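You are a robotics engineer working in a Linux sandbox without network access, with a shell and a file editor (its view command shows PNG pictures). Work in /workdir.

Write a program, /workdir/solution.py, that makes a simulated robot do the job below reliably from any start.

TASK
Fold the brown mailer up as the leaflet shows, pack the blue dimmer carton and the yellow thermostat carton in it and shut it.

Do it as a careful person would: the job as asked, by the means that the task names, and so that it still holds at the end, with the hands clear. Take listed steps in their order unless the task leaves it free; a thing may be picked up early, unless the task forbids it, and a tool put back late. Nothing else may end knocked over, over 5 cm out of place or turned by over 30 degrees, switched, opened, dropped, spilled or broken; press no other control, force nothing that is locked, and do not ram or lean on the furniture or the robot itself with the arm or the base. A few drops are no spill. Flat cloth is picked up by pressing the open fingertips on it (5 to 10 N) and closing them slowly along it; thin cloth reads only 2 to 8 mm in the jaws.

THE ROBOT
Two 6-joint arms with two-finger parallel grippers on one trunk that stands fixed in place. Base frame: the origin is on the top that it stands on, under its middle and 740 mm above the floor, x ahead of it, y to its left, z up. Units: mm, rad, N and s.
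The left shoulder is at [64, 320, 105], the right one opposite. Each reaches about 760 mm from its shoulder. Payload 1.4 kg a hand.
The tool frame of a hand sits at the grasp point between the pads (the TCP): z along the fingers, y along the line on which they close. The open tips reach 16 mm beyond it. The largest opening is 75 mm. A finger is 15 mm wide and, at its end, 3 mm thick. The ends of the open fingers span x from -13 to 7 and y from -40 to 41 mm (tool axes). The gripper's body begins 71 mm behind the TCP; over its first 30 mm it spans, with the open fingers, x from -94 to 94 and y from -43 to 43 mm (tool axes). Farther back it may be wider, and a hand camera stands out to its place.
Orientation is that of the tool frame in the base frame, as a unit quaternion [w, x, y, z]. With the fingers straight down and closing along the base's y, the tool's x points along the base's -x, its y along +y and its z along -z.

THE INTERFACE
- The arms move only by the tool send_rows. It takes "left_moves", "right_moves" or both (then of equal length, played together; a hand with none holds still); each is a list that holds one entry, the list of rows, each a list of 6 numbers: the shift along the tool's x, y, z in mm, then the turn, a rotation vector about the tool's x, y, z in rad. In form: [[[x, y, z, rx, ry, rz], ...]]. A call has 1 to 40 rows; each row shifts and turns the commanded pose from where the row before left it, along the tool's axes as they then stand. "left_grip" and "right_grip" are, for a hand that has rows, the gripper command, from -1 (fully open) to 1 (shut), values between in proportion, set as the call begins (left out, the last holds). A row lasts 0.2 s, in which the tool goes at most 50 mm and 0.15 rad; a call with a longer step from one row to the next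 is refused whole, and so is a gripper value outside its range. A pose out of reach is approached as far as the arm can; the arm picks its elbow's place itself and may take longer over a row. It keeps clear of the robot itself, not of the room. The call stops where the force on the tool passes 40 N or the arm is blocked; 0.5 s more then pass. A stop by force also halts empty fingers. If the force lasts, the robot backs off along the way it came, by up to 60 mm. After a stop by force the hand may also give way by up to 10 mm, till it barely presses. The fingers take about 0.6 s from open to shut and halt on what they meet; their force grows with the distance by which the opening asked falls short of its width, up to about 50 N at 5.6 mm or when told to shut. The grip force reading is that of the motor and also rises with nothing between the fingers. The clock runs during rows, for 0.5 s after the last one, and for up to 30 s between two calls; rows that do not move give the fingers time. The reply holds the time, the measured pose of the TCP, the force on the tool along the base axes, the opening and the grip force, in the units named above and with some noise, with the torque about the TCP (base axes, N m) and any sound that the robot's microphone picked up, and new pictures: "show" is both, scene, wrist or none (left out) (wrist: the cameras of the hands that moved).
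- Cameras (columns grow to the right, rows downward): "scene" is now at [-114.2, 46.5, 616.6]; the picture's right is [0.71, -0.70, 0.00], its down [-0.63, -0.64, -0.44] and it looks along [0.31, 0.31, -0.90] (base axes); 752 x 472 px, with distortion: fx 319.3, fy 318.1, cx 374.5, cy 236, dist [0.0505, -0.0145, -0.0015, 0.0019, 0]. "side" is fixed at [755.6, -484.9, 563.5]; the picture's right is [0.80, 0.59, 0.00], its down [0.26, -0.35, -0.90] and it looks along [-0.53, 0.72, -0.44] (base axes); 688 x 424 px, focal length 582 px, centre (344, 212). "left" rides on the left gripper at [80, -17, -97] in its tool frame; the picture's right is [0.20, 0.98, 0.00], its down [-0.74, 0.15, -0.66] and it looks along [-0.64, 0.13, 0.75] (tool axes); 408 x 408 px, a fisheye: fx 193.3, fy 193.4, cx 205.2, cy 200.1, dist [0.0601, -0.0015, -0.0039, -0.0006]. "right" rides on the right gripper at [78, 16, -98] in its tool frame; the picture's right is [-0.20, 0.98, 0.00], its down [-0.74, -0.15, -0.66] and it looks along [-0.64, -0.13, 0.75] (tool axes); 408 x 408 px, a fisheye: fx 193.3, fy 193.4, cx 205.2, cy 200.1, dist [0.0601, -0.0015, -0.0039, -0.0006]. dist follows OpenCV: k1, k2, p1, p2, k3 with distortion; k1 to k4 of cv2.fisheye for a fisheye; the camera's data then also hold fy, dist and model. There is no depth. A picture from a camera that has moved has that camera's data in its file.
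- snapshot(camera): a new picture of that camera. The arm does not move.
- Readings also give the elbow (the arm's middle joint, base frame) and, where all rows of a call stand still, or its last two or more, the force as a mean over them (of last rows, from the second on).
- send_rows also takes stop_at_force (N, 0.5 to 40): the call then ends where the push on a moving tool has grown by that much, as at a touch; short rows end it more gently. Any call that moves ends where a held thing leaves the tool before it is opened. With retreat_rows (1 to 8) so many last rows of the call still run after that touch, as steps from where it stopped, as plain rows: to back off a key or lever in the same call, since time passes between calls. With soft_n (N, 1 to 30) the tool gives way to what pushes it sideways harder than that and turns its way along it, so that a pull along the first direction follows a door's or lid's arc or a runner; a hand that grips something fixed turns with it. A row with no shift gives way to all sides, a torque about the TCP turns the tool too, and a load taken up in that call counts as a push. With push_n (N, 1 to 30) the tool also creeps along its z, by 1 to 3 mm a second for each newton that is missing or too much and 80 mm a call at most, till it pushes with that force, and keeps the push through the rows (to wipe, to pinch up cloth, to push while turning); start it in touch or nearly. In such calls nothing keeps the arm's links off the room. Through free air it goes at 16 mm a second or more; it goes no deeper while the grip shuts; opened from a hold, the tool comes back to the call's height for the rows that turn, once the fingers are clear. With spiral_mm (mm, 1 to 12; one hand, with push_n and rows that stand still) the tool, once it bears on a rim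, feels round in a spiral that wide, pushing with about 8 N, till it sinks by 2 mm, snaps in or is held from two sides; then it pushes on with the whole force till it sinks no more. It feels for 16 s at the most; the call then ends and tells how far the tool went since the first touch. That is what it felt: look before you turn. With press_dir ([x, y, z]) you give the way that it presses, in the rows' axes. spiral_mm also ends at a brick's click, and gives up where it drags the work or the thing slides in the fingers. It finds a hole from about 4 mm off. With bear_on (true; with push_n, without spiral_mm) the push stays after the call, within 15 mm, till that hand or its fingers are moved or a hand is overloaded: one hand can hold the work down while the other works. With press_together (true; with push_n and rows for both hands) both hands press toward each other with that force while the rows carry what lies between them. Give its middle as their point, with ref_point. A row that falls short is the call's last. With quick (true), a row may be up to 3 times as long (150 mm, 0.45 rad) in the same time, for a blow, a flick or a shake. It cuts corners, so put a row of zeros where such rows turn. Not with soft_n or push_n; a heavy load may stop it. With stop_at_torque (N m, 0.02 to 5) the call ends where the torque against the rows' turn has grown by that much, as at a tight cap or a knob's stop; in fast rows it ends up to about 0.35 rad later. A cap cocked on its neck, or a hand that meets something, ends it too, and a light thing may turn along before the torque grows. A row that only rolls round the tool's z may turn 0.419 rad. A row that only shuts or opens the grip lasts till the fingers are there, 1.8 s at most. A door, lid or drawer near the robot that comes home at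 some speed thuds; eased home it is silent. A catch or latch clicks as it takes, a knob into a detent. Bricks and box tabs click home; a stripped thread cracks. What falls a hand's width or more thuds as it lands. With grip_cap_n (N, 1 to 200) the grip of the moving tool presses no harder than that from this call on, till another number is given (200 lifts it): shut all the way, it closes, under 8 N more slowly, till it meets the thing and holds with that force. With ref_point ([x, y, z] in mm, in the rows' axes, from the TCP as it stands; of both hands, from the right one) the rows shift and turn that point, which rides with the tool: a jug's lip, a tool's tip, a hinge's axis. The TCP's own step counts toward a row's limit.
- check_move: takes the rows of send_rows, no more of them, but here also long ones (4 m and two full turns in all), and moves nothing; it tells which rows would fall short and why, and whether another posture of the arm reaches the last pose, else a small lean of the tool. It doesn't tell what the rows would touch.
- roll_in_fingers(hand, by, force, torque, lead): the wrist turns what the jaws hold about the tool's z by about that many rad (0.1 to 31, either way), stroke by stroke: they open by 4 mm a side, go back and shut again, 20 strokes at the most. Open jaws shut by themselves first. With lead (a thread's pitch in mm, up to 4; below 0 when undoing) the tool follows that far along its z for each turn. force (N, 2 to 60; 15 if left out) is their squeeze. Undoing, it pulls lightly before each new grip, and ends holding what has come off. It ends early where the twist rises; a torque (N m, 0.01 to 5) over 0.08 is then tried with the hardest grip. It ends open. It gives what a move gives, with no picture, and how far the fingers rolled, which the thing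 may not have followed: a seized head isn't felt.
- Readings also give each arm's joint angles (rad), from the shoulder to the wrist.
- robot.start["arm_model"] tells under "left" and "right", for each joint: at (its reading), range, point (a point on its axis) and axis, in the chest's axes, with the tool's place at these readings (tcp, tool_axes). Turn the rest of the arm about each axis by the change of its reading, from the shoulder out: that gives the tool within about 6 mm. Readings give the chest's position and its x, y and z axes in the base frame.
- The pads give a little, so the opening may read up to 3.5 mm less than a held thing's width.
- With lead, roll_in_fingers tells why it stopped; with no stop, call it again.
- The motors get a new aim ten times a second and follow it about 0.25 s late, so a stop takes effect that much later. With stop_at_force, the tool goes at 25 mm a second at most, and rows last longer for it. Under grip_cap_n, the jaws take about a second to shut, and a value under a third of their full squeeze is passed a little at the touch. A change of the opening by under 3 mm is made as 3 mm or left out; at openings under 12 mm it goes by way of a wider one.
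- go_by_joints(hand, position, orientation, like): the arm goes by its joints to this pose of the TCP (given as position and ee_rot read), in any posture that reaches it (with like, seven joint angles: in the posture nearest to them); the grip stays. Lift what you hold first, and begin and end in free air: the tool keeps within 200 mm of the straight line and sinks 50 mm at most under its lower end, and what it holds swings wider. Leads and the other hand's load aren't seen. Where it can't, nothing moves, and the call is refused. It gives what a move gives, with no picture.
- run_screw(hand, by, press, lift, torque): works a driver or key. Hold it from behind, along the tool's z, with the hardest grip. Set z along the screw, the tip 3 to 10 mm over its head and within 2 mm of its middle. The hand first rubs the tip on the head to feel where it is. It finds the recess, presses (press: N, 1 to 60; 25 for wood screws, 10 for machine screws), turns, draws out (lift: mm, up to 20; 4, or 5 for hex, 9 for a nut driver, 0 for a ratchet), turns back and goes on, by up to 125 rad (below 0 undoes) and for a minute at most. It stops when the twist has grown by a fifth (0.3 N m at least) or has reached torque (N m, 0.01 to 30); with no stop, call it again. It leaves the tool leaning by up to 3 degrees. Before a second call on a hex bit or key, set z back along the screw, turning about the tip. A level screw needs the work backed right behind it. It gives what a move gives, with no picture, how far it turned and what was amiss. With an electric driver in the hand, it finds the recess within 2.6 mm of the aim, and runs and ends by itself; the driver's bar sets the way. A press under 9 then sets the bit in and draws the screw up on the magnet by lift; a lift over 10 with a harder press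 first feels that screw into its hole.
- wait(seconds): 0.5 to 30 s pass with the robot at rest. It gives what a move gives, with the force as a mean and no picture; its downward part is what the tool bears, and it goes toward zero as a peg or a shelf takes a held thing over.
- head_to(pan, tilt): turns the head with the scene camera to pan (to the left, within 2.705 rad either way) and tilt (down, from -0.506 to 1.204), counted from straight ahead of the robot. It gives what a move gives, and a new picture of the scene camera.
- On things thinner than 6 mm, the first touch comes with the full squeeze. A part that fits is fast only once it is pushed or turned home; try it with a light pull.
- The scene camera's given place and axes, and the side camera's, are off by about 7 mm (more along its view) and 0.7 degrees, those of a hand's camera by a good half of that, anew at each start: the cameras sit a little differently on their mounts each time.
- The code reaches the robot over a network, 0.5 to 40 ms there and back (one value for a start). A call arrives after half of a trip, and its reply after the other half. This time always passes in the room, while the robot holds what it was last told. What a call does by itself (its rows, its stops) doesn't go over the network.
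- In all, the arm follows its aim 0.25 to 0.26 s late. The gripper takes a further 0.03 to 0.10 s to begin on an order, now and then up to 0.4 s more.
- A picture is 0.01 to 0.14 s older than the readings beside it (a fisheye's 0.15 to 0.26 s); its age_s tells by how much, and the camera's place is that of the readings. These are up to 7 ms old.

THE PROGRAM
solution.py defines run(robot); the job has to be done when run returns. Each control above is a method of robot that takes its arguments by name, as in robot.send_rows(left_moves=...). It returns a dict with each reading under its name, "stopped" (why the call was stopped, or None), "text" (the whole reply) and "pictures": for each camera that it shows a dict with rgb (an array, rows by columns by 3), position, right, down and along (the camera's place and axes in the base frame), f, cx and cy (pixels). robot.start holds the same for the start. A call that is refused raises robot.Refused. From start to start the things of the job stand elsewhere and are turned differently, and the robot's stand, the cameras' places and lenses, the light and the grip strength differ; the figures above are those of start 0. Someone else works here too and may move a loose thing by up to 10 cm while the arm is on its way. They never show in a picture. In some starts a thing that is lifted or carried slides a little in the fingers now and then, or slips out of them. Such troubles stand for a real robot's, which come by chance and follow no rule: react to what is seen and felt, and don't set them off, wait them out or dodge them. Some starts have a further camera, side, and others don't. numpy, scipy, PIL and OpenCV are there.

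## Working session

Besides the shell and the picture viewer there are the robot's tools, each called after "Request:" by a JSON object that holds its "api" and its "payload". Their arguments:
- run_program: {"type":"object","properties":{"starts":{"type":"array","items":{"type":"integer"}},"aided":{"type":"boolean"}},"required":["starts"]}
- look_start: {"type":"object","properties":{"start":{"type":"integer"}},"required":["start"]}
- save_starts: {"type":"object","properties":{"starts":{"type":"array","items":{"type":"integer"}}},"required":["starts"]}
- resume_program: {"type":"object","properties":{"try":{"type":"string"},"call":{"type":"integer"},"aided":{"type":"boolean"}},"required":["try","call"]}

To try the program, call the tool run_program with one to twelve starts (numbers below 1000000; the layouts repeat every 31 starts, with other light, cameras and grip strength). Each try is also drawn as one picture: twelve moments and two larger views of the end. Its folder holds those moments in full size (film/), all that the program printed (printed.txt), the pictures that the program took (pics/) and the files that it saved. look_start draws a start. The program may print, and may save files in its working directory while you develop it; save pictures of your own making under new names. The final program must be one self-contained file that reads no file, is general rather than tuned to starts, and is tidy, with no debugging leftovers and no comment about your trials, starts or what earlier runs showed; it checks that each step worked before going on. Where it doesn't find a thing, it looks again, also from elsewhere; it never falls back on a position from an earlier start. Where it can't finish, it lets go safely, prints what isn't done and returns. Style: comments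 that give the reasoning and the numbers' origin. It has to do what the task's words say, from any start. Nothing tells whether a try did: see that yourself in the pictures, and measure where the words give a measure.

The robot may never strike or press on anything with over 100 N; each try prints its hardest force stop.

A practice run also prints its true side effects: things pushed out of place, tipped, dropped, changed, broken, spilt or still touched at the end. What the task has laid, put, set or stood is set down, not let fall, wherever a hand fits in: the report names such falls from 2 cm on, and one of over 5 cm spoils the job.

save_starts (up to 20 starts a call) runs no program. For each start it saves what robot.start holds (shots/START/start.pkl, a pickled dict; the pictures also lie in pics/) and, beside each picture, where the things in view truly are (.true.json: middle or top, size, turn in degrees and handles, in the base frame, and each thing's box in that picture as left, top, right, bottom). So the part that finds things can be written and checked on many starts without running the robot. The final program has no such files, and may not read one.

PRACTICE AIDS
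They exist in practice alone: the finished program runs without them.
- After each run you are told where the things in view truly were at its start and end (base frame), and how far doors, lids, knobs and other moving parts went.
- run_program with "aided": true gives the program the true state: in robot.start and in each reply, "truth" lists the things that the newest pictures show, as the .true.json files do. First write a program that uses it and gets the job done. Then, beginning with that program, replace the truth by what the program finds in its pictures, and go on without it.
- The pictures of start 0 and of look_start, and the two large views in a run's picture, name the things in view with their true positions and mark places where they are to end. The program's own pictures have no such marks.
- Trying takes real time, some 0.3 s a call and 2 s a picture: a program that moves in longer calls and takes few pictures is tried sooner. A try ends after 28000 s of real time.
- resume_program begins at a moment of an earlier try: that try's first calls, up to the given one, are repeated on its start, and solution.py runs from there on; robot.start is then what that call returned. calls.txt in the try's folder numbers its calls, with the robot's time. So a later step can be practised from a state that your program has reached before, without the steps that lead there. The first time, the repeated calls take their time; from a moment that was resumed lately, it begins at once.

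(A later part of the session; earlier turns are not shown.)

```bash
cd /workdir; ls; wc -l src/*.py dev/*.py; cat b.sh; cat src/a_geom.py
```

```text
__pycache__
b.sh
dev
o.sh
pics
runs
shots
solution.py
src
start0
tmp
   234 src/a_geom.py
   100 src/b2_model.py
   177 src/b3_see.py
   115 src/b4_room.py
   115 src/b_flat.py
   253 src/c_arm.py
    72 src/d_cal.py
    57 src/e_drag.py
   253 src/f_fold.py
   105 src/g_side.py
    27 src/h_pack.py
   129 src/i_lid.py
    18 dev/arm.py
    36 dev/cal0.py
    25 dev/cam.py
    15 dev/coll.py
    84 dev/common.py
    14 dev/e1.py
    27 dev/e2.py
    64 dev/fit0.py
    54 dev/h0.py
   175 dev/h1.py
    47 dev/harness.py
    24 dev/kin.py
    20 dev/sheet.py
    31 dev/x1.py
    31 dev/x10.py
     9 dev/x11.py
    41 dev/x2.py
     4 dev/x3.py
    20 dev/x3b.py
     4 dev/x4.py
    28 dev/x5.py
    37 dev/x6.py
    17 dev/x7.py
    10 dev/x8.py
    21 dev/x9.py
  2493 total
#!/bin/bash
# b.sh EXPERIMENT [state.pkl] : dev build
cd /workdir; cat src/*.py dev/harness.py dev/common.py > solution.py
[ -n "$2" ] && python3 -c "print('STATE='+repr(open('$2','rb').read()))" >> solution.py
cat dev/$1.py >> solution.py; python3 -m py_compile solution.py
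import cv2
import numpy as np
from scipy.ndimage import map_coordinates
from scipy.optimize import least_squares, minimize
from scipy.spatial import cKDTree
from scipy.spatial.distance import cdist

RAD = np.pi / 180
UP = np.array([0., 0., 1.])


class Trouble(Exception):
    """A step could not be done; the text says which."""


# ------------------------------------------------------------------ geometry

def vec(*a):
    return np.array(a, float)


def unit(v):
    return np.asarray(v, float) / np.linalg.norm(v)


def rot(w):
    return cv2.Rodrigues(np.array(w, float))[0]


def rot_z(a):
    return rot([0, 0, a])


def rotvec(R):
    v = vec(R[2, 1] - R[1, 2], R[0, 2] - R[2, 0], R[1, 0] - R[0, 1]) / 2
    s, c = np.linalg.norm(v), (np.trace(R) - 1) / 2
    if c < -.9:
        return cv2.Rodrigues(R)[0][:, 0]
    return v * (np.arctan2(s, c) / s if s > 1e-9 else 1)


def from_quat(q):
    v = np.array(q[1:], float)
    return rot(unit(v) * 2 * np.arctan2(np.linalg.norm(v), q[0]))


def wrap(a):
    return (a + np.pi) % (2 * np.pi) - np.pi


def sind(a):
    return np.sin(np.asarray(a) * RAD)


def cosd(a):
    return np.cos(np.asarray(a) * RAD)


def tool(tilt, toward, camera):
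    """Tool axes: the fingers lean by `tilt` from straight down so that their tips lead in the
    direction `toward`; the camera side (tool x) faces `camera`. All three are in degrees."""
    upright = rot_z(camera * RAD) @ np.diag([1., -1., -1.])
    return rot(vec(sind(toward), -cosd(toward), 0) * tilt * RAD) @ upright


# ------------------------------------------------------------------ the arms' kinematics
# Link lengths and ranges are those of robot.start["arm_model"]. The wrist axes are such that
# the inverse has a closed form, so every row can be checked before it is sent.

JOINT_LOW = vec(-2.583, -1.536, .035, -1.536, -1.536, -2.059)
JOINT_HIGH = vec(3.019, 2.059, 3.054, 1.536, 1.536, 2.059)
JOINT_STIFFNESS = vec(80, 80, 80, 10, 10, 10) * 1e3      # N mm per rad, from sag under known pushes
WRIST_TO_TCP = vec(44, 0, 166.3)
TIP = vec(0, 0, 16)                      # middle of the fingertips, in tool axes


def forward(q, shoulder):
    a, b, c = np.cumsum(q[1:4])
    r = 20 + 264 * np.sin(a) + 245 * np.sin(b) - 60 * np.cos(b) + 74 * np.sin(c)
    z = 264 * np.cos(a) + 245 * np.cos(b) + 60 * np.sin(b) + 74 * np.cos(c)
    R = rot_z(q[0]) @ rot([0, c, 0]) @ rot([q[4], 0, 0]) @ rot_z(q[5])
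    return shoulder + vec(r * np.cos(q[0]), r * np.sin(q[0]), z) + R @ WRIST_TO_TCP, R


def inverse(p, R, shoulder):
    """Joint angles for a TCP pose, and how far the arm is from being stretched out (100 mm as one)."""
    w = p - R @ WRIST_TO_TCP - shoulder
    q1 = np.arctan2(w[1], w[0])
    m = rot_z(-q1) @ R
    c = np.arctan2(m[0, 2], m[2, 2]) % (2 * np.pi)
    r, z = np.hypot(w[0], w[1]) - 20 - 74 * np.sin(c), w[2] - 74 * np.cos(c)
    fore, d = np.hypot(245, 60), np.hypot(r, z)
    e = np.arccos(np.clip((d * d - 264 ** 2 - fore ** 2) / (2 * 264 * fore), -1, 1))
    a = np.arctan2(r, z) - np.arctan2(fore * np.sin(e), 264 + fore * np.cos(e))
    q3 = e + np.arctan2(60, 245)
    q = vec(q1, a, q3, c - a - q3, -np.arcsin(np.clip(m[1, 2], -1, 1)), np.arctan2(m[1, 0], m[1, 1]))
    return q, (510 - d) / 100


def to_segment(points, a, b):
    u = np.clip((points - a) @ (b - a) / ((b - a) @ (b - a)), 0, 1)
    return np.linalg.norm(points - a - u[:, None] * (b - a), axis=1)


# Balls round the hand's camera, rack ends, fingertips and wrist (tool axes, radius); their sizes and
# those of the robot's foot, upper arm and mast are fitted to what check_move refuses.
HAND_BALLS = vec([88, 0, -108, 20], [17, 0, -112, 20], [-79, 50, -72, 15], [-79, -50, -72, 15], [0, 35, -15, 24],
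                 [0, -35, -15, 24], [-60, 0, -157, 40])


def body_gap(q, shoulder):
    """How far (mm) the hand is from its own arm and from the head's mast."""
    p, R = forward(q, shoulder)
    balls, out = HAND_BALLS[:, :3] @ R.T + p, vec(np.cos(q[0]), np.sin(q[0]), 0)
    pivot = shoulder + 20 * out
    elbow = pivot + 264 * (np.sin(q[1]) * out + np.cos(q[1]) * UP)
    rods = ((shoulder - 105 * UP, pivot, 54), (pivot, elbow, 45), (vec(25, 0, 0), vec(-181, 0, 612), 35))
    return min((to_segment(balls, a, b) - HAND_BALLS[:, 3]).min() - radius for a, b, radius in rods)


def arm_balls(q, shoulder, opening):
    """Balls (x, y, z, radius) that wrap the whole arm: fingers, the plate that they run on, motor, camera, links."""
    p, R = forward(q, shoulder)
    w, camera = opening / 2, -17 * np.sign(shoulder[1])
    half = vec([0, w + 1, 9, 7], [-7, w + 3, -8, 12], [-14, w + 5, -32, 18], [-10, w + 8, -56, 18], [-48, w + 5, -50, 16],
               [-80, 33, -82, 18], [-44, 33, -84, 18], [-8, 33, -84, 18], [-78, 10, -72, 18])
    hand = np.vstack([np.stack([half, half * [1, -1, 1, 1]], 1).reshape(-1, 4), [-44, 0, -120, 32], [-44, 0, -162, 34],
                      [10, camera * .4, -118, 12], [35, camera * .6, -114, 12], [60, camera * .8, -110, 12],
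                      [86, camera, -104, 17]])
    out = vec(np.cos(q[0]), np.sin(q[0]), 0)
    upper, fore, last = (np.sin(a) * out + np.cos(a) * UP for a in np.cumsum(q[1:4]))
    wrist = p - R @ WRIST_TO_TCP
    links = [wrist - 74 * last - u * fore for u in np.linspace(0, 245, 8)] + [wrist + 58 * np.cross(last, np.cross(UP, out))]
    links += [shoulder + 20 * out + u * upper for u in np.linspace(0, 264, 7)]
    return np.vstack([np.c_[hand[:, :3] @ R.T + p, hand[:, 3]], np.c_[links, np.repeat([36, 45], [8, 8])]])


def gap_between(a, b):
    return (cdist(a[:, :3], b[:, :3]) - a[:, 3:] - b[:, 3]).min()


# ------------------------------------------------------------------ cameras

def tints(colour):
    """log(R/G) and log(G/B), which hardly change with the light's strength or with shade."""
    logs = np.log(colour + 6)
    return logs[..., 0] - logs[..., 1], logs[..., 1] - logs[..., 2]


TOP_TINT = vec(-.19, .13)                # of the green top in neutral light; card is then at (0.18, 0.26)


def balanced(colour):
    """A picture without its colour cast, which is judged by the commonest green in it."""
    pixels = colour[::4, ::4][colour[::4, ::4, 1] > 60]
    red, yellow = tints(pixels)
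    red, yellow = red[yellow - red > .2], yellow[yellow - red > .2]      # grey stays under that in any cast
    counts = np.histogram2d(red, yellow, 40, [(-.5, -.1), (-.1, .3)])[0]
    peak = np.unravel_index(cv2.GaussianBlur(counts, (0, 0), 2).argmax(), counts.shape) * vec(.01, .01) + (-.495, -.095)
    top = np.hypot(red - peak[0], yellow - peak[1]) < .06
    if top.sum() < 300:
        return colour
    cast = vec(np.median(red[top]), np.median(yellow[top])) - TOP_TINT
    return np.maximum((colour + 6) * np.exp([-cast[0], 0, cast[1]]) - 6, 0).astype(np.float32)


class View:
    """A picture with its lens and the best known place of its camera."""

    def __init__(self, picture):
        self.fisheye = picture.get('model') == 'fisheye'
        self.dist = picture.get('dist', [0] * 5)
        self.focal = vec(picture['f'], picture.get('fy', picture['f']))
        self.centre = vec(picture['cx'], picture['cy'])
        u, _, v = np.linalg.svd(np.array([picture[k] for k in ('right', 'down', 'along')]).T)
        self.R, self.t = u @ v, np.array(picture['position'], float)
        self.smooth = balanced(cv2.GaussianBlur(picture['rgb'].astype(np.float32), (0, 0), .7))

    def project(self, points, shift=None):
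        """Pixels of points; far outside the picture for those that the lens cannot see."""
        R, t = (self.R, self.t) if shift is None else self.shifted(shift)
        c, d = (np.asarray(points, float) - t) @ R, self.dist
        if self.fisheye:
            r = np.hypot(c[..., 0], c[..., 1]) + 1e-9
            angle = np.arctan2(r, c[..., 2])
            a2 = angle * angle
            k = angle * (1 + a2 * (d[0] + a2 * (d[1] + a2 * (d[2] + a2 * d[3])))) / r
            x, y, seen = c[..., 0] * k, c[..., 1] * k, angle < 1.3
        else:
            z = np.maximum(c[..., 2], 1e-3)
            x, y = c[..., 0] / z, c[..., 1] / z
            r2 = x * x + y * y
            k, seen = 1 + r2 * (d[0] + r2 * (d[1] + r2 * d[4])), r2 < 2.6
            x, y = (x * k + 2 * d[2] * x * y + d[3] * (r2 + 2 * x * x),
                    y * k + d[2] * (r2 + 2 * y * y) + 2 * d[3] * x * y)
        return np.where(seen[..., None], np.stack([x, y], -1) * self.focal + self.centre, -1e4)

    def shifted(self, shift):
        """The camera's pose after a small move: three mm, then three turns as mm at 200 mm."""
        return rot(shift[3:] / 200) @ self.R, self.t + shift[:3]

    def move(self, shift):
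        self.R, self.t = self.shifted(shift)

    def jacobian(self, points, normals):
        """How far the points' pixels go along `normals` for each part of a small camera move."""
        uv = self.project(points)
        return np.array([((self.project(points, e) - uv) * normals).sum(1) for e in np.eye(6) * .01]).T / .01

    def across(self, points, tangents, outward):
        """Pixels of edge points and the edge's normals in the picture, pointing outward."""
        uv = self.project(points)
        along = self.project(points + tangents) - uv
        n = np.c_[along[:, 1], -along[:, 0]]
        n /= np.linalg.norm(n, axis=1)[:, None] + 1e-9
        return uv, n * np.sign(((self.project(points + outward) - uv) * n).sum(1))[:, None]


def sample(image, uv, outside=0.):
    return map_coordinates(image, [uv[..., 1], uv[..., 0]], order=1, cval=outside)


def profiles(image, uv, normals, reach, outside=0.):
    """The image across each edge point, at every half pixel up to `reach`."""
    s = np.arange(-reach, reach + .01, .5)
    return s, sample(image, uv[:, None] + normals[:, None] * s[:, None], outside)


def peaks(s, strength, least):
    """Where each profile's edge strength peaks (the centroid of the peak), and whether it does."""
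    k, top = strength.argmax(1), strength.max(1)
    w = np.clip(strength - top[:, None] / 2, 0, None) * (abs(np.arange(len(s)) - k[:, None]) < 4)
    return (w * s).sum(1) / (w.sum(1) + 1e-9), (top > least) & (k > 0) & (k < len(s) - 1)
```

```bash
cd /workdir; cat src/b2_model.py src/b3_see.py
```

```text
# ------------------------------------------------------------------ the hinged mailer

def mirrored(half):
    return half + [(-x, y) for x, y in half[::-1]]


def panel_table():
    """name: (parent, a point of the crease, direction away from it, outline), all on the flat blank.
    Side panels are named with + or - for their side."""
    ear = [(90, 63), (145, 64.5), (145, 103.5), (119.5, 117.3), (90, 119.5)]
    table = {'floor': (None, (0, 0), (0, 1), mirrored([(93.3, -59), (93.3, 59)])),
             'front': ('floor', (0, -59), (0, -1), mirrored([(90, -121.3), (90, -59)])),
             'back': ('floor', (0, 59), (0, 1), mirrored([(90, 59), (90, 122)])),
             'lid': ('back', (0, 122), (0, 1), mirrored([(82.2, 122), (82.2, 236.2)])),
             'tuck': ('lid', (0, 236.2), (0, 1), mirrored([(77, 236.2), (77, 270), (74, 281), (66, 289), (55, 291.5)]))}
    for s, side in ((1, '+'), (-1, '-')):
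        for name, parent, x, outline in (
                ('front ear', 'front', 90, [(x, -y) for x, y in ear]), ('back ear', 'back', 90, ear),
                ('outer', 'floor', 93.3, [(93.3, -60), (156.3, -60), (156.3, 60), (93.3, 60)]),
                ('top', 'outer' + side, 156.3, [(156.3, -58), (163.1, -56), (163.1, 56), (156.3, 58)]),
                ('inner', 'top' + side, 163.1, [(163.1, -56), (223, -53), (223, 53), (163.1, 56)]),
                ('wing', 'lid', 82.2, [(82.2, 124), (100, 129), (116, 143.5), (128, 160), (135.5, 173), (135.5, 208),
                                       (82.2, 227.3)])):
            table[name + side] = (parent, (s * x, 0), (s, 0), [(s * x, y) for x, y in outline])
    return table


PANELS = panel_table()
MID = 1.5                                # the creases lie in the middle of the card


def panel_frames(angles):
    """For each panel the turn and shift that take its flat points to mailer axes; angles in degrees."""
    frames = {None: (np.eye(3), np.zeros(3))}
    for name, (parent, point, away, _) in PANELS.items():
        (R, t), point = frames[parent], vec(*point, MID)
        fold = rot(vec(away[1], -away[0], 0) * angles.get(name, 0) * RAD)
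        frames[name] = (R @ fold, t + R @ (point - fold @ point))
    return frames


def on_panel(angles, name, x, y, z=MID):
    R, t = panel_frames(angles)[name]
    return R @ vec(x, y, z) + t


def panel_cloud(outline, spacing=14):
    """Points all over a flat panel."""
    corners = np.array(outline, np.float32)
    (x0, y0), (x1, y1) = corners.min(0), corners.max(0)
    grid = [(x, y) for x in np.linspace(x0, x1, int((x1 - x0) / spacing) + 2)
            for y in np.linspace(y0, y1, int((y1 - y0) / spacing) + 2)]
    return np.array([(x, y, MID) for x, y in grid if cv2.pointPolygonTest(corners, (float(x), float(y)), True) > -4])


CLOUDS = {name: panel_cloud(panel[3]) for name, panel in PANELS.items()}


SIGN = {1: '+', -1: '-'}


def side_creases(side):
    return [name + SIGN[side] for name in ('front ear', 'back ear', 'outer', 'top', 'inner')]


class Mailer:
    """What is known of the mailer: its pose (x, y, yaw), its creases' angles in degrees, and which sides are locked."""

    def __init__(self, pose, angles=None, locked=()):
        self.pose, self.angles, self.locked = np.array(pose, float), dict.fromkeys(PANELS, 0) | (angles or {}), set(locked)

    def copy(self, angles=None):
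        return Mailer(self.pose, self.angles | (angles or {}), self.locked)

    def lock(self, side):
        self.locked.add(side)
        self.angles.update(dict.fromkeys(side_creases(side) + ['front', 'back'], 90))

    def cloud(self):
        frames = panel_frames(self.angles)
        return placed(self.pose, np.vstack([points @ frames[name][0].T + frames[name][1] for name, points in CLOUDS.items()]))

    def spreads(self):
        """The creases that are free to move, and by how much (degrees) a fit may turn each at one go."""
        fixed = ['floor'] + [name for side in self.locked for name in side_creases(side)]
        return {name: 1 if self.locked and name in ('front', 'back') else 5 for name in PANELS if name not in fixed}

    def choices(self):
        """For each loose part, all the ways in which it may stand."""
        parts = [] if self.locked else [[{name: a} for a in range(0, 110, 6)] for name in ('back', 'front')]
        shutting = len(self.locked) == 2
        parts.append([{'lid': a, 'tuck': b} for a in range(-12, 97 if shutting else 25, 6) for b in range(-15, 125 if shutting else 35, 12)])
        for side, sign in SIGN.items():
            if shutting:
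                parts.append([{'wing' + sign: a} for a in range(0, 130, 10)])
            if side not in self.locked:
                parts += [[{ear + sign: a} for a in range(-24, 110, 8)] for ear in ('front ear', 'back ear')]
                parts.append([{'outer' + sign: a, 'top' + sign: b, 'inner' + sign: b} for a in range(0, 91, 10) for b in range(0, 91, 10)])
        return parts

# ------------------------------------------------------------------ seeing the mailer

SLABS = {name: vec(*((x, y, z) for x, y in panel[3] for z in (.4, 2.6))) for name, panel in PANELS.items()}


class Plan:
    """A picture redrawn on a level plane, in square cells. The grid is laid askew, so that no edge of a thing that
    stands square to the robot runs along it."""

    def __init__(self, view, points, margin, cell, height=0):
        self.eye, self.cell, self.height, self.axes, self.corner = view.t, cell, height, rot_z(.4), np.zeros(2)
        spots = self.cells(points)
        self.corner = spots.min(0) - margin / cell
        u, v = np.meshgrid(*(np.arange(n) for n in np.ptp(spots, axis=0) + 2 * margin / cell))
        self.points = self.place(np.dstack([u, v]))
        self.pixels = view.project(self.points).astype(np.float32)
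        self.colour = self.redraw(view.smooth)
        self.seen = self.redraw(np.ones(view.smooth.shape[:2])) > .99
        red, yellow = tints(self.colour)
        self.warmth, lit = red + yellow, self.colour.max(2) > 35
        self.green = lit & (red < -.09) & (yellow > -.05)
        self.blue = lit & (yellow < -.22) & (red < -.17)
        self.yellow = lit & (yellow > .68) & (red < .4)

    def redraw(self, image):
        return cv2.remap(image.astype(np.float32), self.pixels, None, cv2.INTER_LINEAR)

    def grown(self, mask, by):
        disc = cv2.getStructuringElement(cv2.MORPH_ELLIPSE, (2 * int(np.ceil(by / self.cell)) + 1,) * 2)
        return cv2.dilate(np.uint8(mask), disc) > 0

    def filled(self, mask, by):
        """A mask without its holes and gaps of up to twice `by` mm."""
        return ~self.grown(~self.grown(mask, by), by)

    def cells(self, points):
        """The cells in which points show."""
        rays = np.asarray(points) - self.eye
        return ((self.eye + rays * (self.height - self.eye[2]) / rays[..., 2:]) @ self.axes)[..., :2] / self.cell - self.corner

    def place(self, cells):
        return ((np.asarray(cells) + self.corner) * self.cell) @ self.axes[:, :2].T + self.height * UP

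    def covered(self, *clouds):
        """The cells behind convex things, each given by points that span it."""
        mask = np.zeros(self.seen.shape, np.uint8)
        for points in clouds:
            cv2.fillConvexPoly(mask, cv2.convexHull(np.int32(self.cells(points) * 16)), 1, shift=4)
        return mask > 0

    def behind(self, balls):
        rays = self.points[::3, ::3] - self.eye
        rays, mask = rays / np.linalg.norm(rays, axis=2, keepdims=True), False
        for ball in balls:
            to = ball[:3] - self.eye
            mask = mask | (rays @ to > np.sqrt(max(to @ to - (ball[3] + 8) ** 2, 0)))
        return cv2.resize(np.uint8(mask), self.seen.shape[::-1], interpolation=cv2.INTER_NEAREST) > 0

    def draw(self, pose, angles):
        """For each cell the number of the mailer's panel that shows there, or 0."""
        frames, turn = panel_frames(angles), rot_z(pose[2])
        labels, heights = np.zeros(self.seen.shape, np.uint8), np.zeros(self.seen.shape, np.float32)
        foot = self.cells(self.eye * (1, 1, 0))
        for k, (name, slab) in enumerate(SLABS.items()):
            R, t = frames[name]
            corners = (slab @ R.T + t) @ turn.T + (pose[0], pose[1], 0)
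            spots = self.cells(corners)
            (x0, y0), (x1, y1) = (np.clip(ends, 0, labels.shape[::-1]).astype(int) for ends in (spots.min(0), spots.max(0) + 2))
            if x1 > x0 and y1 > y0:
                mask = np.zeros((y1 - y0, x1 - x0), np.uint8)
                cv2.fillConvexPoly(mask, cv2.convexHull(np.int32((spots - (x0, y0)) * 16)), 1, shift=4)
                # How far a plane is enlarged on the plan changes linearly from cell to cell, and tells what lies on top.
                normal, scale = turn @ R[:, 2], self.eye[2] / (self.eye[2] - corners[:, 2])
                a, b, c = self.axes.T @ normal / (normal @ (corners.mean(0) - self.eye) + 1e-6) * (self.cell, self.cell, -self.eye[2])
                near = np.clip(np.float32(a * (np.arange(x0, x1) - foot[0]) + c) + np.float32(b * (np.arange(y0, y1) - foot[1]))[:, None],
                               scale.min(), scale.max())
                on_top = (mask > 0) & (near > heights[y0:y1, x0:x1])
                heights[y0:y1, x0:x1][on_top], labels[y0:y1, x0:x1][on_top] = near[on_top], k + 1
        return labels


BLOCK, CAP, GAIN = 12, .3, 3.5


class Sighting:
    """Fits the hinged mailer to a picture of the head camera: drawn, it has to cover the card and nothing else,
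    and each panel has to be of one shade."""

    def __init__(self, view, points, margin, cell, balls, others=()):
        plan = self.plan = Plan(view, points, margin, cell)
        # Card has a warmth of 0.44, the room's floor 0.14 and the top -0.06: an edge lies half way.
        around = np.clip(cv2.erode(plan.warmth, np.ones((9, 9))), -.06, .14)
        self.card = np.clip(((plan.warmth - around) / (.42 - around) - .5) * 2 + .5, 0, 1)
        arms = plan.behind(balls) & (self.card < .5) & ~plan.grown(plan.green, 3)
        hidden = arms | plan.filled(plan.blue | plan.yellow, 14) | plan.covered(*others)
        self.weight = np.float32(plan.seen & ~plan.grown(hidden, 4.5))
        self.shade, self.sure = np.log(plan.colour[..., 0] + 10), (self.weight > 0) & (self.card > .9)
        # Corners are dark, so shades are compared only within small blocks.
        rows, columns = np.indices(self.card.shape) // BLOCK
        self.blocks = (rows * (columns.max() + 1) + columns) * (len(PANELS) + 1)

    def misfit(self, pose, angles):
        """Two pictures: of wrong cover, and of shades that differ from their panel's."""
        labels = self.plan.draw(pose, angles)
        inside = (labels > 0) & self.sure
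        panel, shade = self.blocks[inside] + labels[inside], self.shade[inside]
        uneven = np.zeros(labels.shape, np.float32)
        uneven[inside] = np.clip(shade - (np.bincount(panel, shade) / np.maximum(np.bincount(panel), 1))[panel], -CAP, CAP) * GAIN
        return np.dstack([self.weight * ((labels > 0) - self.card), uneven])

    def cost(self, pose, angles):
        """The wrongly drawn area, in square millimetres."""
        return float((self.misfit(pose, angles) ** 2).sum()) * self.plan.cell ** 2

    def shift(self, mailer, turns):
        """Slide and turn the mailer as a whole to where it covers most card."""
        found, votes = [(0, mailer.pose)], self.weight * (2 * self.card - 1)
        for turn in turns:
            pose = mailer.pose + (0, 0, turn * RAD)
            labels = self.plan.draw(pose, mailer.angles)
            x, y, w, h = cv2.boundingRect(labels)
            _, score, _, spot = cv2.minMaxLoc(cv2.matchTemplate(votes, np.float32(labels[y:y + h, x:x + w] > 0), cv2.TM_CCORR))
            found.append((score, pose + self.plan.place(spot) - self.plan.place((x, y))))
        mailer.pose = max(found, key=lambda pair: pair[0])[1]

    def scan(self, mailer, expected):
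        """Try each loose part all over its range. What does not show stays as it is expected to be."""
        for choices in mailer.choices():
            present = {name: mailer.angles[name] for name in choices[0]}
            mailer.angles.update(min([present] + choices, key=lambda choice: self.cost(mailer.pose, mailer.angles | choice) + sum(
                3 * min(abs(angle - expected[name]), 40) for name, angle in choice.items())))

    def refine(self, mailer, spreads, blurs):
        """Gauss-Newton on the pose and on the creases of `spreads`, which tells how far (degrees) each may be off."""
        names = list(spreads)
        start = x = np.r_[mailer.pose, [mailer.angles[name] for name in names]]
        prior = np.diag(np.r_[40, 40, .3, list(spreads.values())] ** -2.)
        steps = np.r_[1, 1, .008, [.6 if name in ('back', 'lid') else 1.5 for name in names]] * self.plan.cell / 2.25
        for blur in blurs:
            def blurred(x):
                misfit = self.misfit(x[:3], mailer.angles | dict(zip(names, x[3:])))
                return cv2.GaussianBlur(misfit, (0, 0), blur)[::2, ::2].ravel()

            miss = blurred(x)
            J = np.array([blurred(x + step) - blurred(x - step) for step in np.diag(steps * blur)]).T / (2 * steps * blur)
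            x = x - np.linalg.solve(J.T @ J + prior, J.T @ miss + prior @ (x - start))
        mailer.pose = x[:3]
        mailer.angles.update(zip(names, x[3:]))

    def doubt(self, mailer):
        """The part of the drawn mailer that lies on no card, or card next to it that it leaves out; and the part that shows."""
        drawn = self.plan.draw(mailer.pose, mailer.angles) > 0
        wrong = self.weight * abs(drawn - self.card) * self.plan.grown(drawn, 25)
        shown = (self.weight * drawn).sum()
        return (~self.plan.grown(wrong < .5, 3)).sum() / (shown + 1), shown / (drawn.sum() + 1)


def see_mailer(view, guesses, balls, others):
    """The mailer that explains a picture best, beginning from each of the guesses; with its doubt."""
    rough = Sighting(view, np.vstack([guess.cloud() for guess in guesses]), 150, 3.5, balls, others)
    found = []
    for guess in guesses:
        for turns in ((), range(-36, 37, 4)):             # either it has stayed in its place, or it has not
            mailer = guess.copy()
            rough.shift(mailer, turns)
            for _ in range(2):
                rough.scan(mailer, guess.angles)
                rough.refine(mailer, {}, (2, 1.5))
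            rough.refine(mailer, mailer.spreads(), (1.5,))
            found.append((rough.cost(mailer.pose, mailer.angles) + 60 * len(found), mailer, guess))
    _, mailer, guess = min(found, key=lambda entry: entry[0])
    fine = Sighting(view, mailer.cloud(), 50, 1.5, balls, others)
    fine.refine(mailer, mailer.spreads(), (3, 2))
    fine.scan(mailer, guess.angles)
    fine.refine(mailer, mailer.spreads(), (2, 1.5, 1.5))
    return mailer, fine
```

```bash
cd /workdir; cat src/b4_room.py src/b_flat.py
```

```text
# ------------------------------------------------------------------ the table and what else stands on it

MAST = np.c_[np.linspace((25, 0, 0), (-181, 0, 612), 24), np.full(24, 32)]                 # as balls
FEET = np.array([(60, y + dy, 0, 55) for y in (-300, 300) for dy in (-70, 0, 70)], float)   # the arms' base plates
WORK = vec(300, 0, 0)                    # where both hands can work on the box


def patches(mask, least):
    """The connected parts of a mask that have at least so many cells."""
    _, labels, stats, _ = cv2.connectedComponentsWithStats(np.uint8(mask))
    return [labels == k for k in np.argsort(-stats[1:, 4]) + 1 if stats[k, 4] >= least]


def columns(points, heights):
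    return np.array([(x, y, z) for x, y, _ in points for z in heights]).reshape(-1, 3)


class Room:
    """The table's outline, the low things on it (the board) and the tall ones (the leaflet), from the head's pictures."""

    def __init__(self, views, balls, blank):
        plans = [Plan(view, vec([-500, -950, 0], [-500, 950, 0], [850, -950, 0], [850, 950, 0]), 0, 7) for view in views]
        plan, green = plans[0], np.any([p.green & p.seen for p in plans], 0)
        green = np.any(patches(green, 150), 0)
        if not green.any():
            raise Trouble('the table cannot be seen')
        self.outline = cv2.boxPoints(cv2.minAreaRect(np.float32(plan.points[green][:, :2])))

        open_to = [p.seen & ~p.behind(np.vstack([balls, MAST, FEET])) for p in plans]
        things = np.any(open_to, 0) & ~green & ~plan.grown(plan.draw(blank.pose, blank.angles) > 0, 7)
        things &= ~plan.grown(~plan.covered(np.pad(self.outline, ((0, 0), (0, 1)))), 14)
        coloured = np.any([free & ((p.warmth > .3) | p.blue) for p, free in zip(plans, open_to)], 0)
        low = plan.filled(~plan.filled(~(things & coloured), 7), 14)
        tall = np.any([things & False] + patches(~plan.filled(~(things & ~low), 21), 300), 0)
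        self.patches = [plan.points[patch] for patch in patches(low, 20)]
        points = [columns(patch[::2], (8,)) for patch in self.patches]
        # There is no depth, so a tall thing is taken to fill all that it hides, up to 360 mm.
        rims = cv2.findContours(np.uint8(tall), cv2.RETR_EXTERNAL, cv2.CHAIN_APPROX_NONE)[0]
        points += [columns(plan.place(rim[::4, 0]), range(0, 361, 30)) for rim in rims]
        # A wall may stand past any edge of the table but the one that the robot works at.
        for a, b in zip(self.outline, np.roll(self.outline, 1, 0)):
            a, b = vec(*a, 0), vec(*b, 0)
            if to_segment(WORK[None], a, b)[0] > 220:
                out = unit((a + b)[:2] / 2 - self.outline.mean(0))
                points.append(columns(np.linspace(a, b, int(np.linalg.norm(b - a) / 40)) + vec(*out, 0) * 15, range(0, 481, 40)))
        points = np.vstack(points)
        self.points = points[np.hypot(points[:, 0] - 150, abs(points[:, 1]) - 200) < 700]

    def cloud(self):
        return self.points

    def support(self, points):
        """How far (mm) the least of the points lies within the table's edge."""
        return min(cv2.pointPolygonTest(self.outline, (float(x), float(y)), True) for x, y, _ in points)

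    def on_board(self, point):
        return any(cv2.pointPolygonTest(cv2.convexHull(np.float32(patch[:, :2])), tuple(map(float, point[:2])), True) > 0
                   for patch in self.patches)


def find_blank(views, balls):
    """The flat blank, from the picture that shows it best."""
    found = []
    for view in views:
        blank = Mailer((200, 0, 0))
        Sighting(view, blank.cloud(), 420, 6, balls).shift(blank, range(0, 360, 4))
        sighting = Sighting(view, blank.cloud(), 50, 2, balls)
        sighting.refine(blank, {}, (4, 3, 2, 1.5))
        doubt, shown = sighting.doubt(blank)
        found.append((shown - 5 * doubt, blank))
    score, blank = max(found, key=lambda pair: pair[0])
    return blank if score > .4 else None


class Carton:
    """A carton: its size as it lies (across, along, high), its pose with Y along it, and the height that it lies at."""

    def __init__(self, colour, name, size, berth):
        self.colour, self.name, self.berth = colour, f'{colour} {name} carton', berth
        self.flat = self.size = vec(*size)
        self.pose, self.foot, self.set_down = None, 0, False

    def cloud(self):
        box = np.mgrid[-.5:.5:4j, -.5:.5:5j, 0:1:2j].reshape(3, -1).T
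        return np.zeros((0, 3)) if self.pose is None else placed(self.pose, box * self.size + self.foot * UP)

    def find(self, view, area, foot, hidden):
        """Look for the carton within an area. `foot` gives the height of what lies under a point,
        `hidden` the cells of a plan in which something stands before it. Tells whether it was found."""
        plan = Plan(view, area, 0, 4, 20)
        for patch in patches(plan.filled(getattr(plan, self.colour), 12) & plan.covered(area), 35)[:3]:
            middle = plan.points[patch].mean(0)
            near = Plan(view, [middle], 90, 1, 20)
            # The print is white, and in places runs nearly from edge to edge.
            mask = near.covered(*(near.points[part] for part in patches(near.filled(getattr(near, self.colour), 8), 300)[:1]))
            known = near.seen & (mask | ~hidden(near))
            fits = []
            for size in (self.flat, self.flat[::-1]):             # it may have been knocked on to its side
                corners = np.mgrid[-.5:.5:2j, -.5:.5:2j, 0:1:2j].reshape(3, -1).T * size + foot(middle) * UP

                def wrong(x):
                    drawn = near.covered(placed((x[0], x[1], x[2] / 40), corners))
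                    return ((drawn != mask) & known).sum() / drawn.sum() + .25 * (drawn & ~known).sum() / drawn.sum()

                x = min((vec(*middle[:2], yaw * 40) for yaw in np.arange(0, np.pi, .2)), key=wrong)
                fit = minimize(wrong, x, method='Nelder-Mead', options={'initial_simplex': x + np.eye(4, 3) * 8, 'xatol': .3})
                fits.append((fit.fun + .06 * len(fits), fit.x / (1, 1, 40), size))
            misfit, pose, size = min(fits, key=lambda fit: fit[0])
            self.misfit = misfit
            if misfit < .3:
                self.pose, self.size, self.foot = pose, size, foot(middle)
                return True
        return False

# ------------------------------------------------------------------ the flat blank
# Mailer axes: origin under the middle of the floor panel, X along the front wall, Y toward the
# lid. Sizes (mm) are measured on the blank; the card is 3 mm thick.

# Free edges of the +X half; None breaks the line at slits and tabs, which show badly.
OUTLINE = [(10, -121.3), (90, -121.3), None, (91, -119.5), (119.5, -117.3), (145, -103.5), (145, -64.5), None,
           (147, -60), (156, -60), None, (163, -56), (223, -53), (223, -42), None, (223, -18), (223, 18), None,
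           (223, 42), (223, 53), (163, 56), None, (156, 60), (147, 60), None, (145, 64.5), (145, 103.5),
           (119.5, 117.3), None, (100, 129), (116, 143.5), (128, 160), (135.5, 173), (135.5, 208), (83, 227), None,
           (77, 238), (77, 270), (74, 281), (66, 289), (55, 291.5), (0, 291.5)]
SLOTS = [(84.2, 18), (84.2, 43), (89.3, 43), (89.3, 18), (84.2, 18), None,
         (84.2, -43), (84.2, -18), (89.3, -18), (89.3, -43), (84.2, -43)]


def edge_points(line, spacing=4):
    """Points and outward normals along a line of the +X half and its mirror image."""
    out = []
    for a, b in zip(line, line[1:]):
        if a and b:
            a, b = vec(*a, 0), vec(*b, 0)
            n = max(1, int(np.linalg.norm(b - a) / spacing))
            out += [np.r_[a + (b - a) * (i + .5) / n, np.cross(unit(b - a), UP)] for i in range(n)]
    out = np.vstack([out, np.array(out) * [-1, 1, 1, -1, 1, 1]])
    return out[:, :3], out[:, 3:]


RIM, WITH_SLOTS = edge_points(OUTLINE), edge_points(OUTLINE + [None] + SLOTS)


def placed(pose, points):
    """Base-frame places of points given in mailer axes; pose is (x, y, yaw)."""
    return np.asarray(points, float) @ rot_z(pose[2]).T + vec(pose[0], pose[1], 0)


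def redness(view):
    """log(R/G): above 0.1 on card, below -0.06 on the green top, whatever the shade."""
    return np.log((view.smooth[..., 0] + 6) / (view.smooth[..., 1] + 6))


def cardness(view):
    """+1 on card, -1 on the green top, 0 on whatever else may hide either."""
    red, (r, g, b) = redness(view), np.moveaxis(view.smooth + 6, 2, 0)
    return ((red > .1) & (red < .5) & (g > b * 1.05) & (g > 35)) * 1. - ((red < -.06) & (g > b) & (g > 35))


def outline_probes(depth):
    """Points (mailer axes) `depth` inside and outside the blank's outline, and +1 or -1 for each."""
    points, out = RIM[0][::2], RIM[1][::2]
    return np.vstack([points - out * depth, points + out * depth]), np.repeat([1., -1.], len(points))


def aim_camera(view, pose):
    """Turn a hand's camera, which may be read 10 degrees wrong, to where the blank's outline matches best."""
    card, (points, signs) = cv2.GaussianBlur(cardness(view), (0, 0), 2), outline_probes(7)
    points, span = placed(pose, points), np.arange(-12, 13, 1.5)
    turns = [np.r_[0, 0, 0, view.R @ vec(a, b, c) * RAD * 200] for a in span for b in span for c in (-6, -3, 0, 3, 6)]
    view.move(max(turns, key=lambda turn: sample(card, view.project(points, turn)) @ signs))


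def fit_camera(view, pose, reaches=(12, 7, 4, 3, 2.5)):
    """Move a view's camera till the flat blank at `pose` lies on its outline in the picture.
    Gives the information matrix of that camera pose, or None where too little shows."""
    red, turn = redness(view), rot_z(pose[2])
    for reach in reaches:
        flat, out = RIM if reach > 5 else WITH_SLOTS
        points, out = placed(pose, flat), out @ turn.T
        points[:, 2] = np.where(((view.t - points) * out).sum(1) > 0, 0, 3)   # near edges show their foot
        uv, n = view.across(points, np.cross(UP, out), out)
        s, v = profiles(red, uv, n, reach + 2)
        lit = profiles(view.smooth[..., 1], uv, n, reach + 2)[1] > 30
        step = (v[:, 2:-6] - v[:, 6:-2]) * (v[:, :-8] > .1) * (v[:, 8:] < -.06) * lit[:, 8:]
        d, ok = peaks(s[4:-4], step, .1)
        if ok.sum() < 40:
            return None
        points, n, goal = points[ok], n[ok], (uv + n * d[:, None])[ok]
        for _ in range(4):
            miss, J = ((view.project(points) - goal) * n).sum(1), view.jacobian(points, n)
            w = 1 / (1 + (miss / (reach / 4)) ** 2)
            info = J.T @ (J * w[:, None])
            view.move(-np.linalg.solve(info + np.eye(6) * 1e-3, J.T @ (w * miss)))
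    return info if (abs(miss) < 1).sum() > 60 and np.median(abs(miss)) < .5 else None


def finger_edges():
    """Points, tangents and outward normals (tool axes) of the open fingers' outline as their camera sees it."""
    outer, inner = np.arange(12., -47, -2), np.arange(12., -23, -2)
    lines = [(np.c_[0 * outer + 6, np.interp(outer, [-48, -12, 13], [59.1, 44.15, 39.7]), outer], 1),
             (np.c_[np.interp(inner, [-24, -8, 0, 6, 13], [-35.1, -23.9, -18.4, -13, -6.7]), 0 * inner + 37.5, inner], -1)]
    half = np.vstack([np.c_[p, np.gradient(p, axis=0), np.tile([0, out, 0], (len(p), 1))] for p, out in lines])
    both = np.vstack([half, half * np.tile([1, -1, 1], 3)])
    return both[:, :3], both[:, 3:6], both[:, 6:]


def fit_mount(views, R, t):
    """A hand camera's true pose in tool axes, from where the open fingers show in its pictures.
    The given pose (R, t) is off by some 3.5 mm and 0.3 degrees, which sets the weights."""
    view, (points, tangents, out) = views[0], finger_edges()
    grey = np.max([v.smooth.mean(2) for v in views], 0)      # only the fingers are dark in all
    kept, view.R, view.t = (view.R, view.t), R, t
    total, prior = np.zeros(6), np.diag(vec(7, 7, 7, 1.7, 1.7, 1.7) ** -2.)
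    for reach in (14, 10, 7, 5, 4, 3, 2.5, 2.5):
        uv, n = view.across(points, tangents, out)
        s, v = profiles(grey, uv, n, reach + 1)
        d, ok = peaks(s[2:-2], (v[:, 4:] - v[:, :-4]) * (v[:, :-4] < 100), 14)
        goal = uv + n * d[:, None]
        for _ in range(3):
            miss, J = ((view.project(points) - goal) * n).sum(1), view.jacobian(points, n)
            w = ok / (1 + (miss / (reach / 5)) ** 2) / 6
            shift = -np.linalg.solve(J.T @ (J * w[:, None]) + prior, J.T @ (w * miss) + prior @ total)
            total += shift
            view.move(shift)
    mount, (view.R, view.t) = (view.R, view.t), kept
    return mount if (ok & (abs(miss) < 1)).mean() > .6 else (R, t)
```

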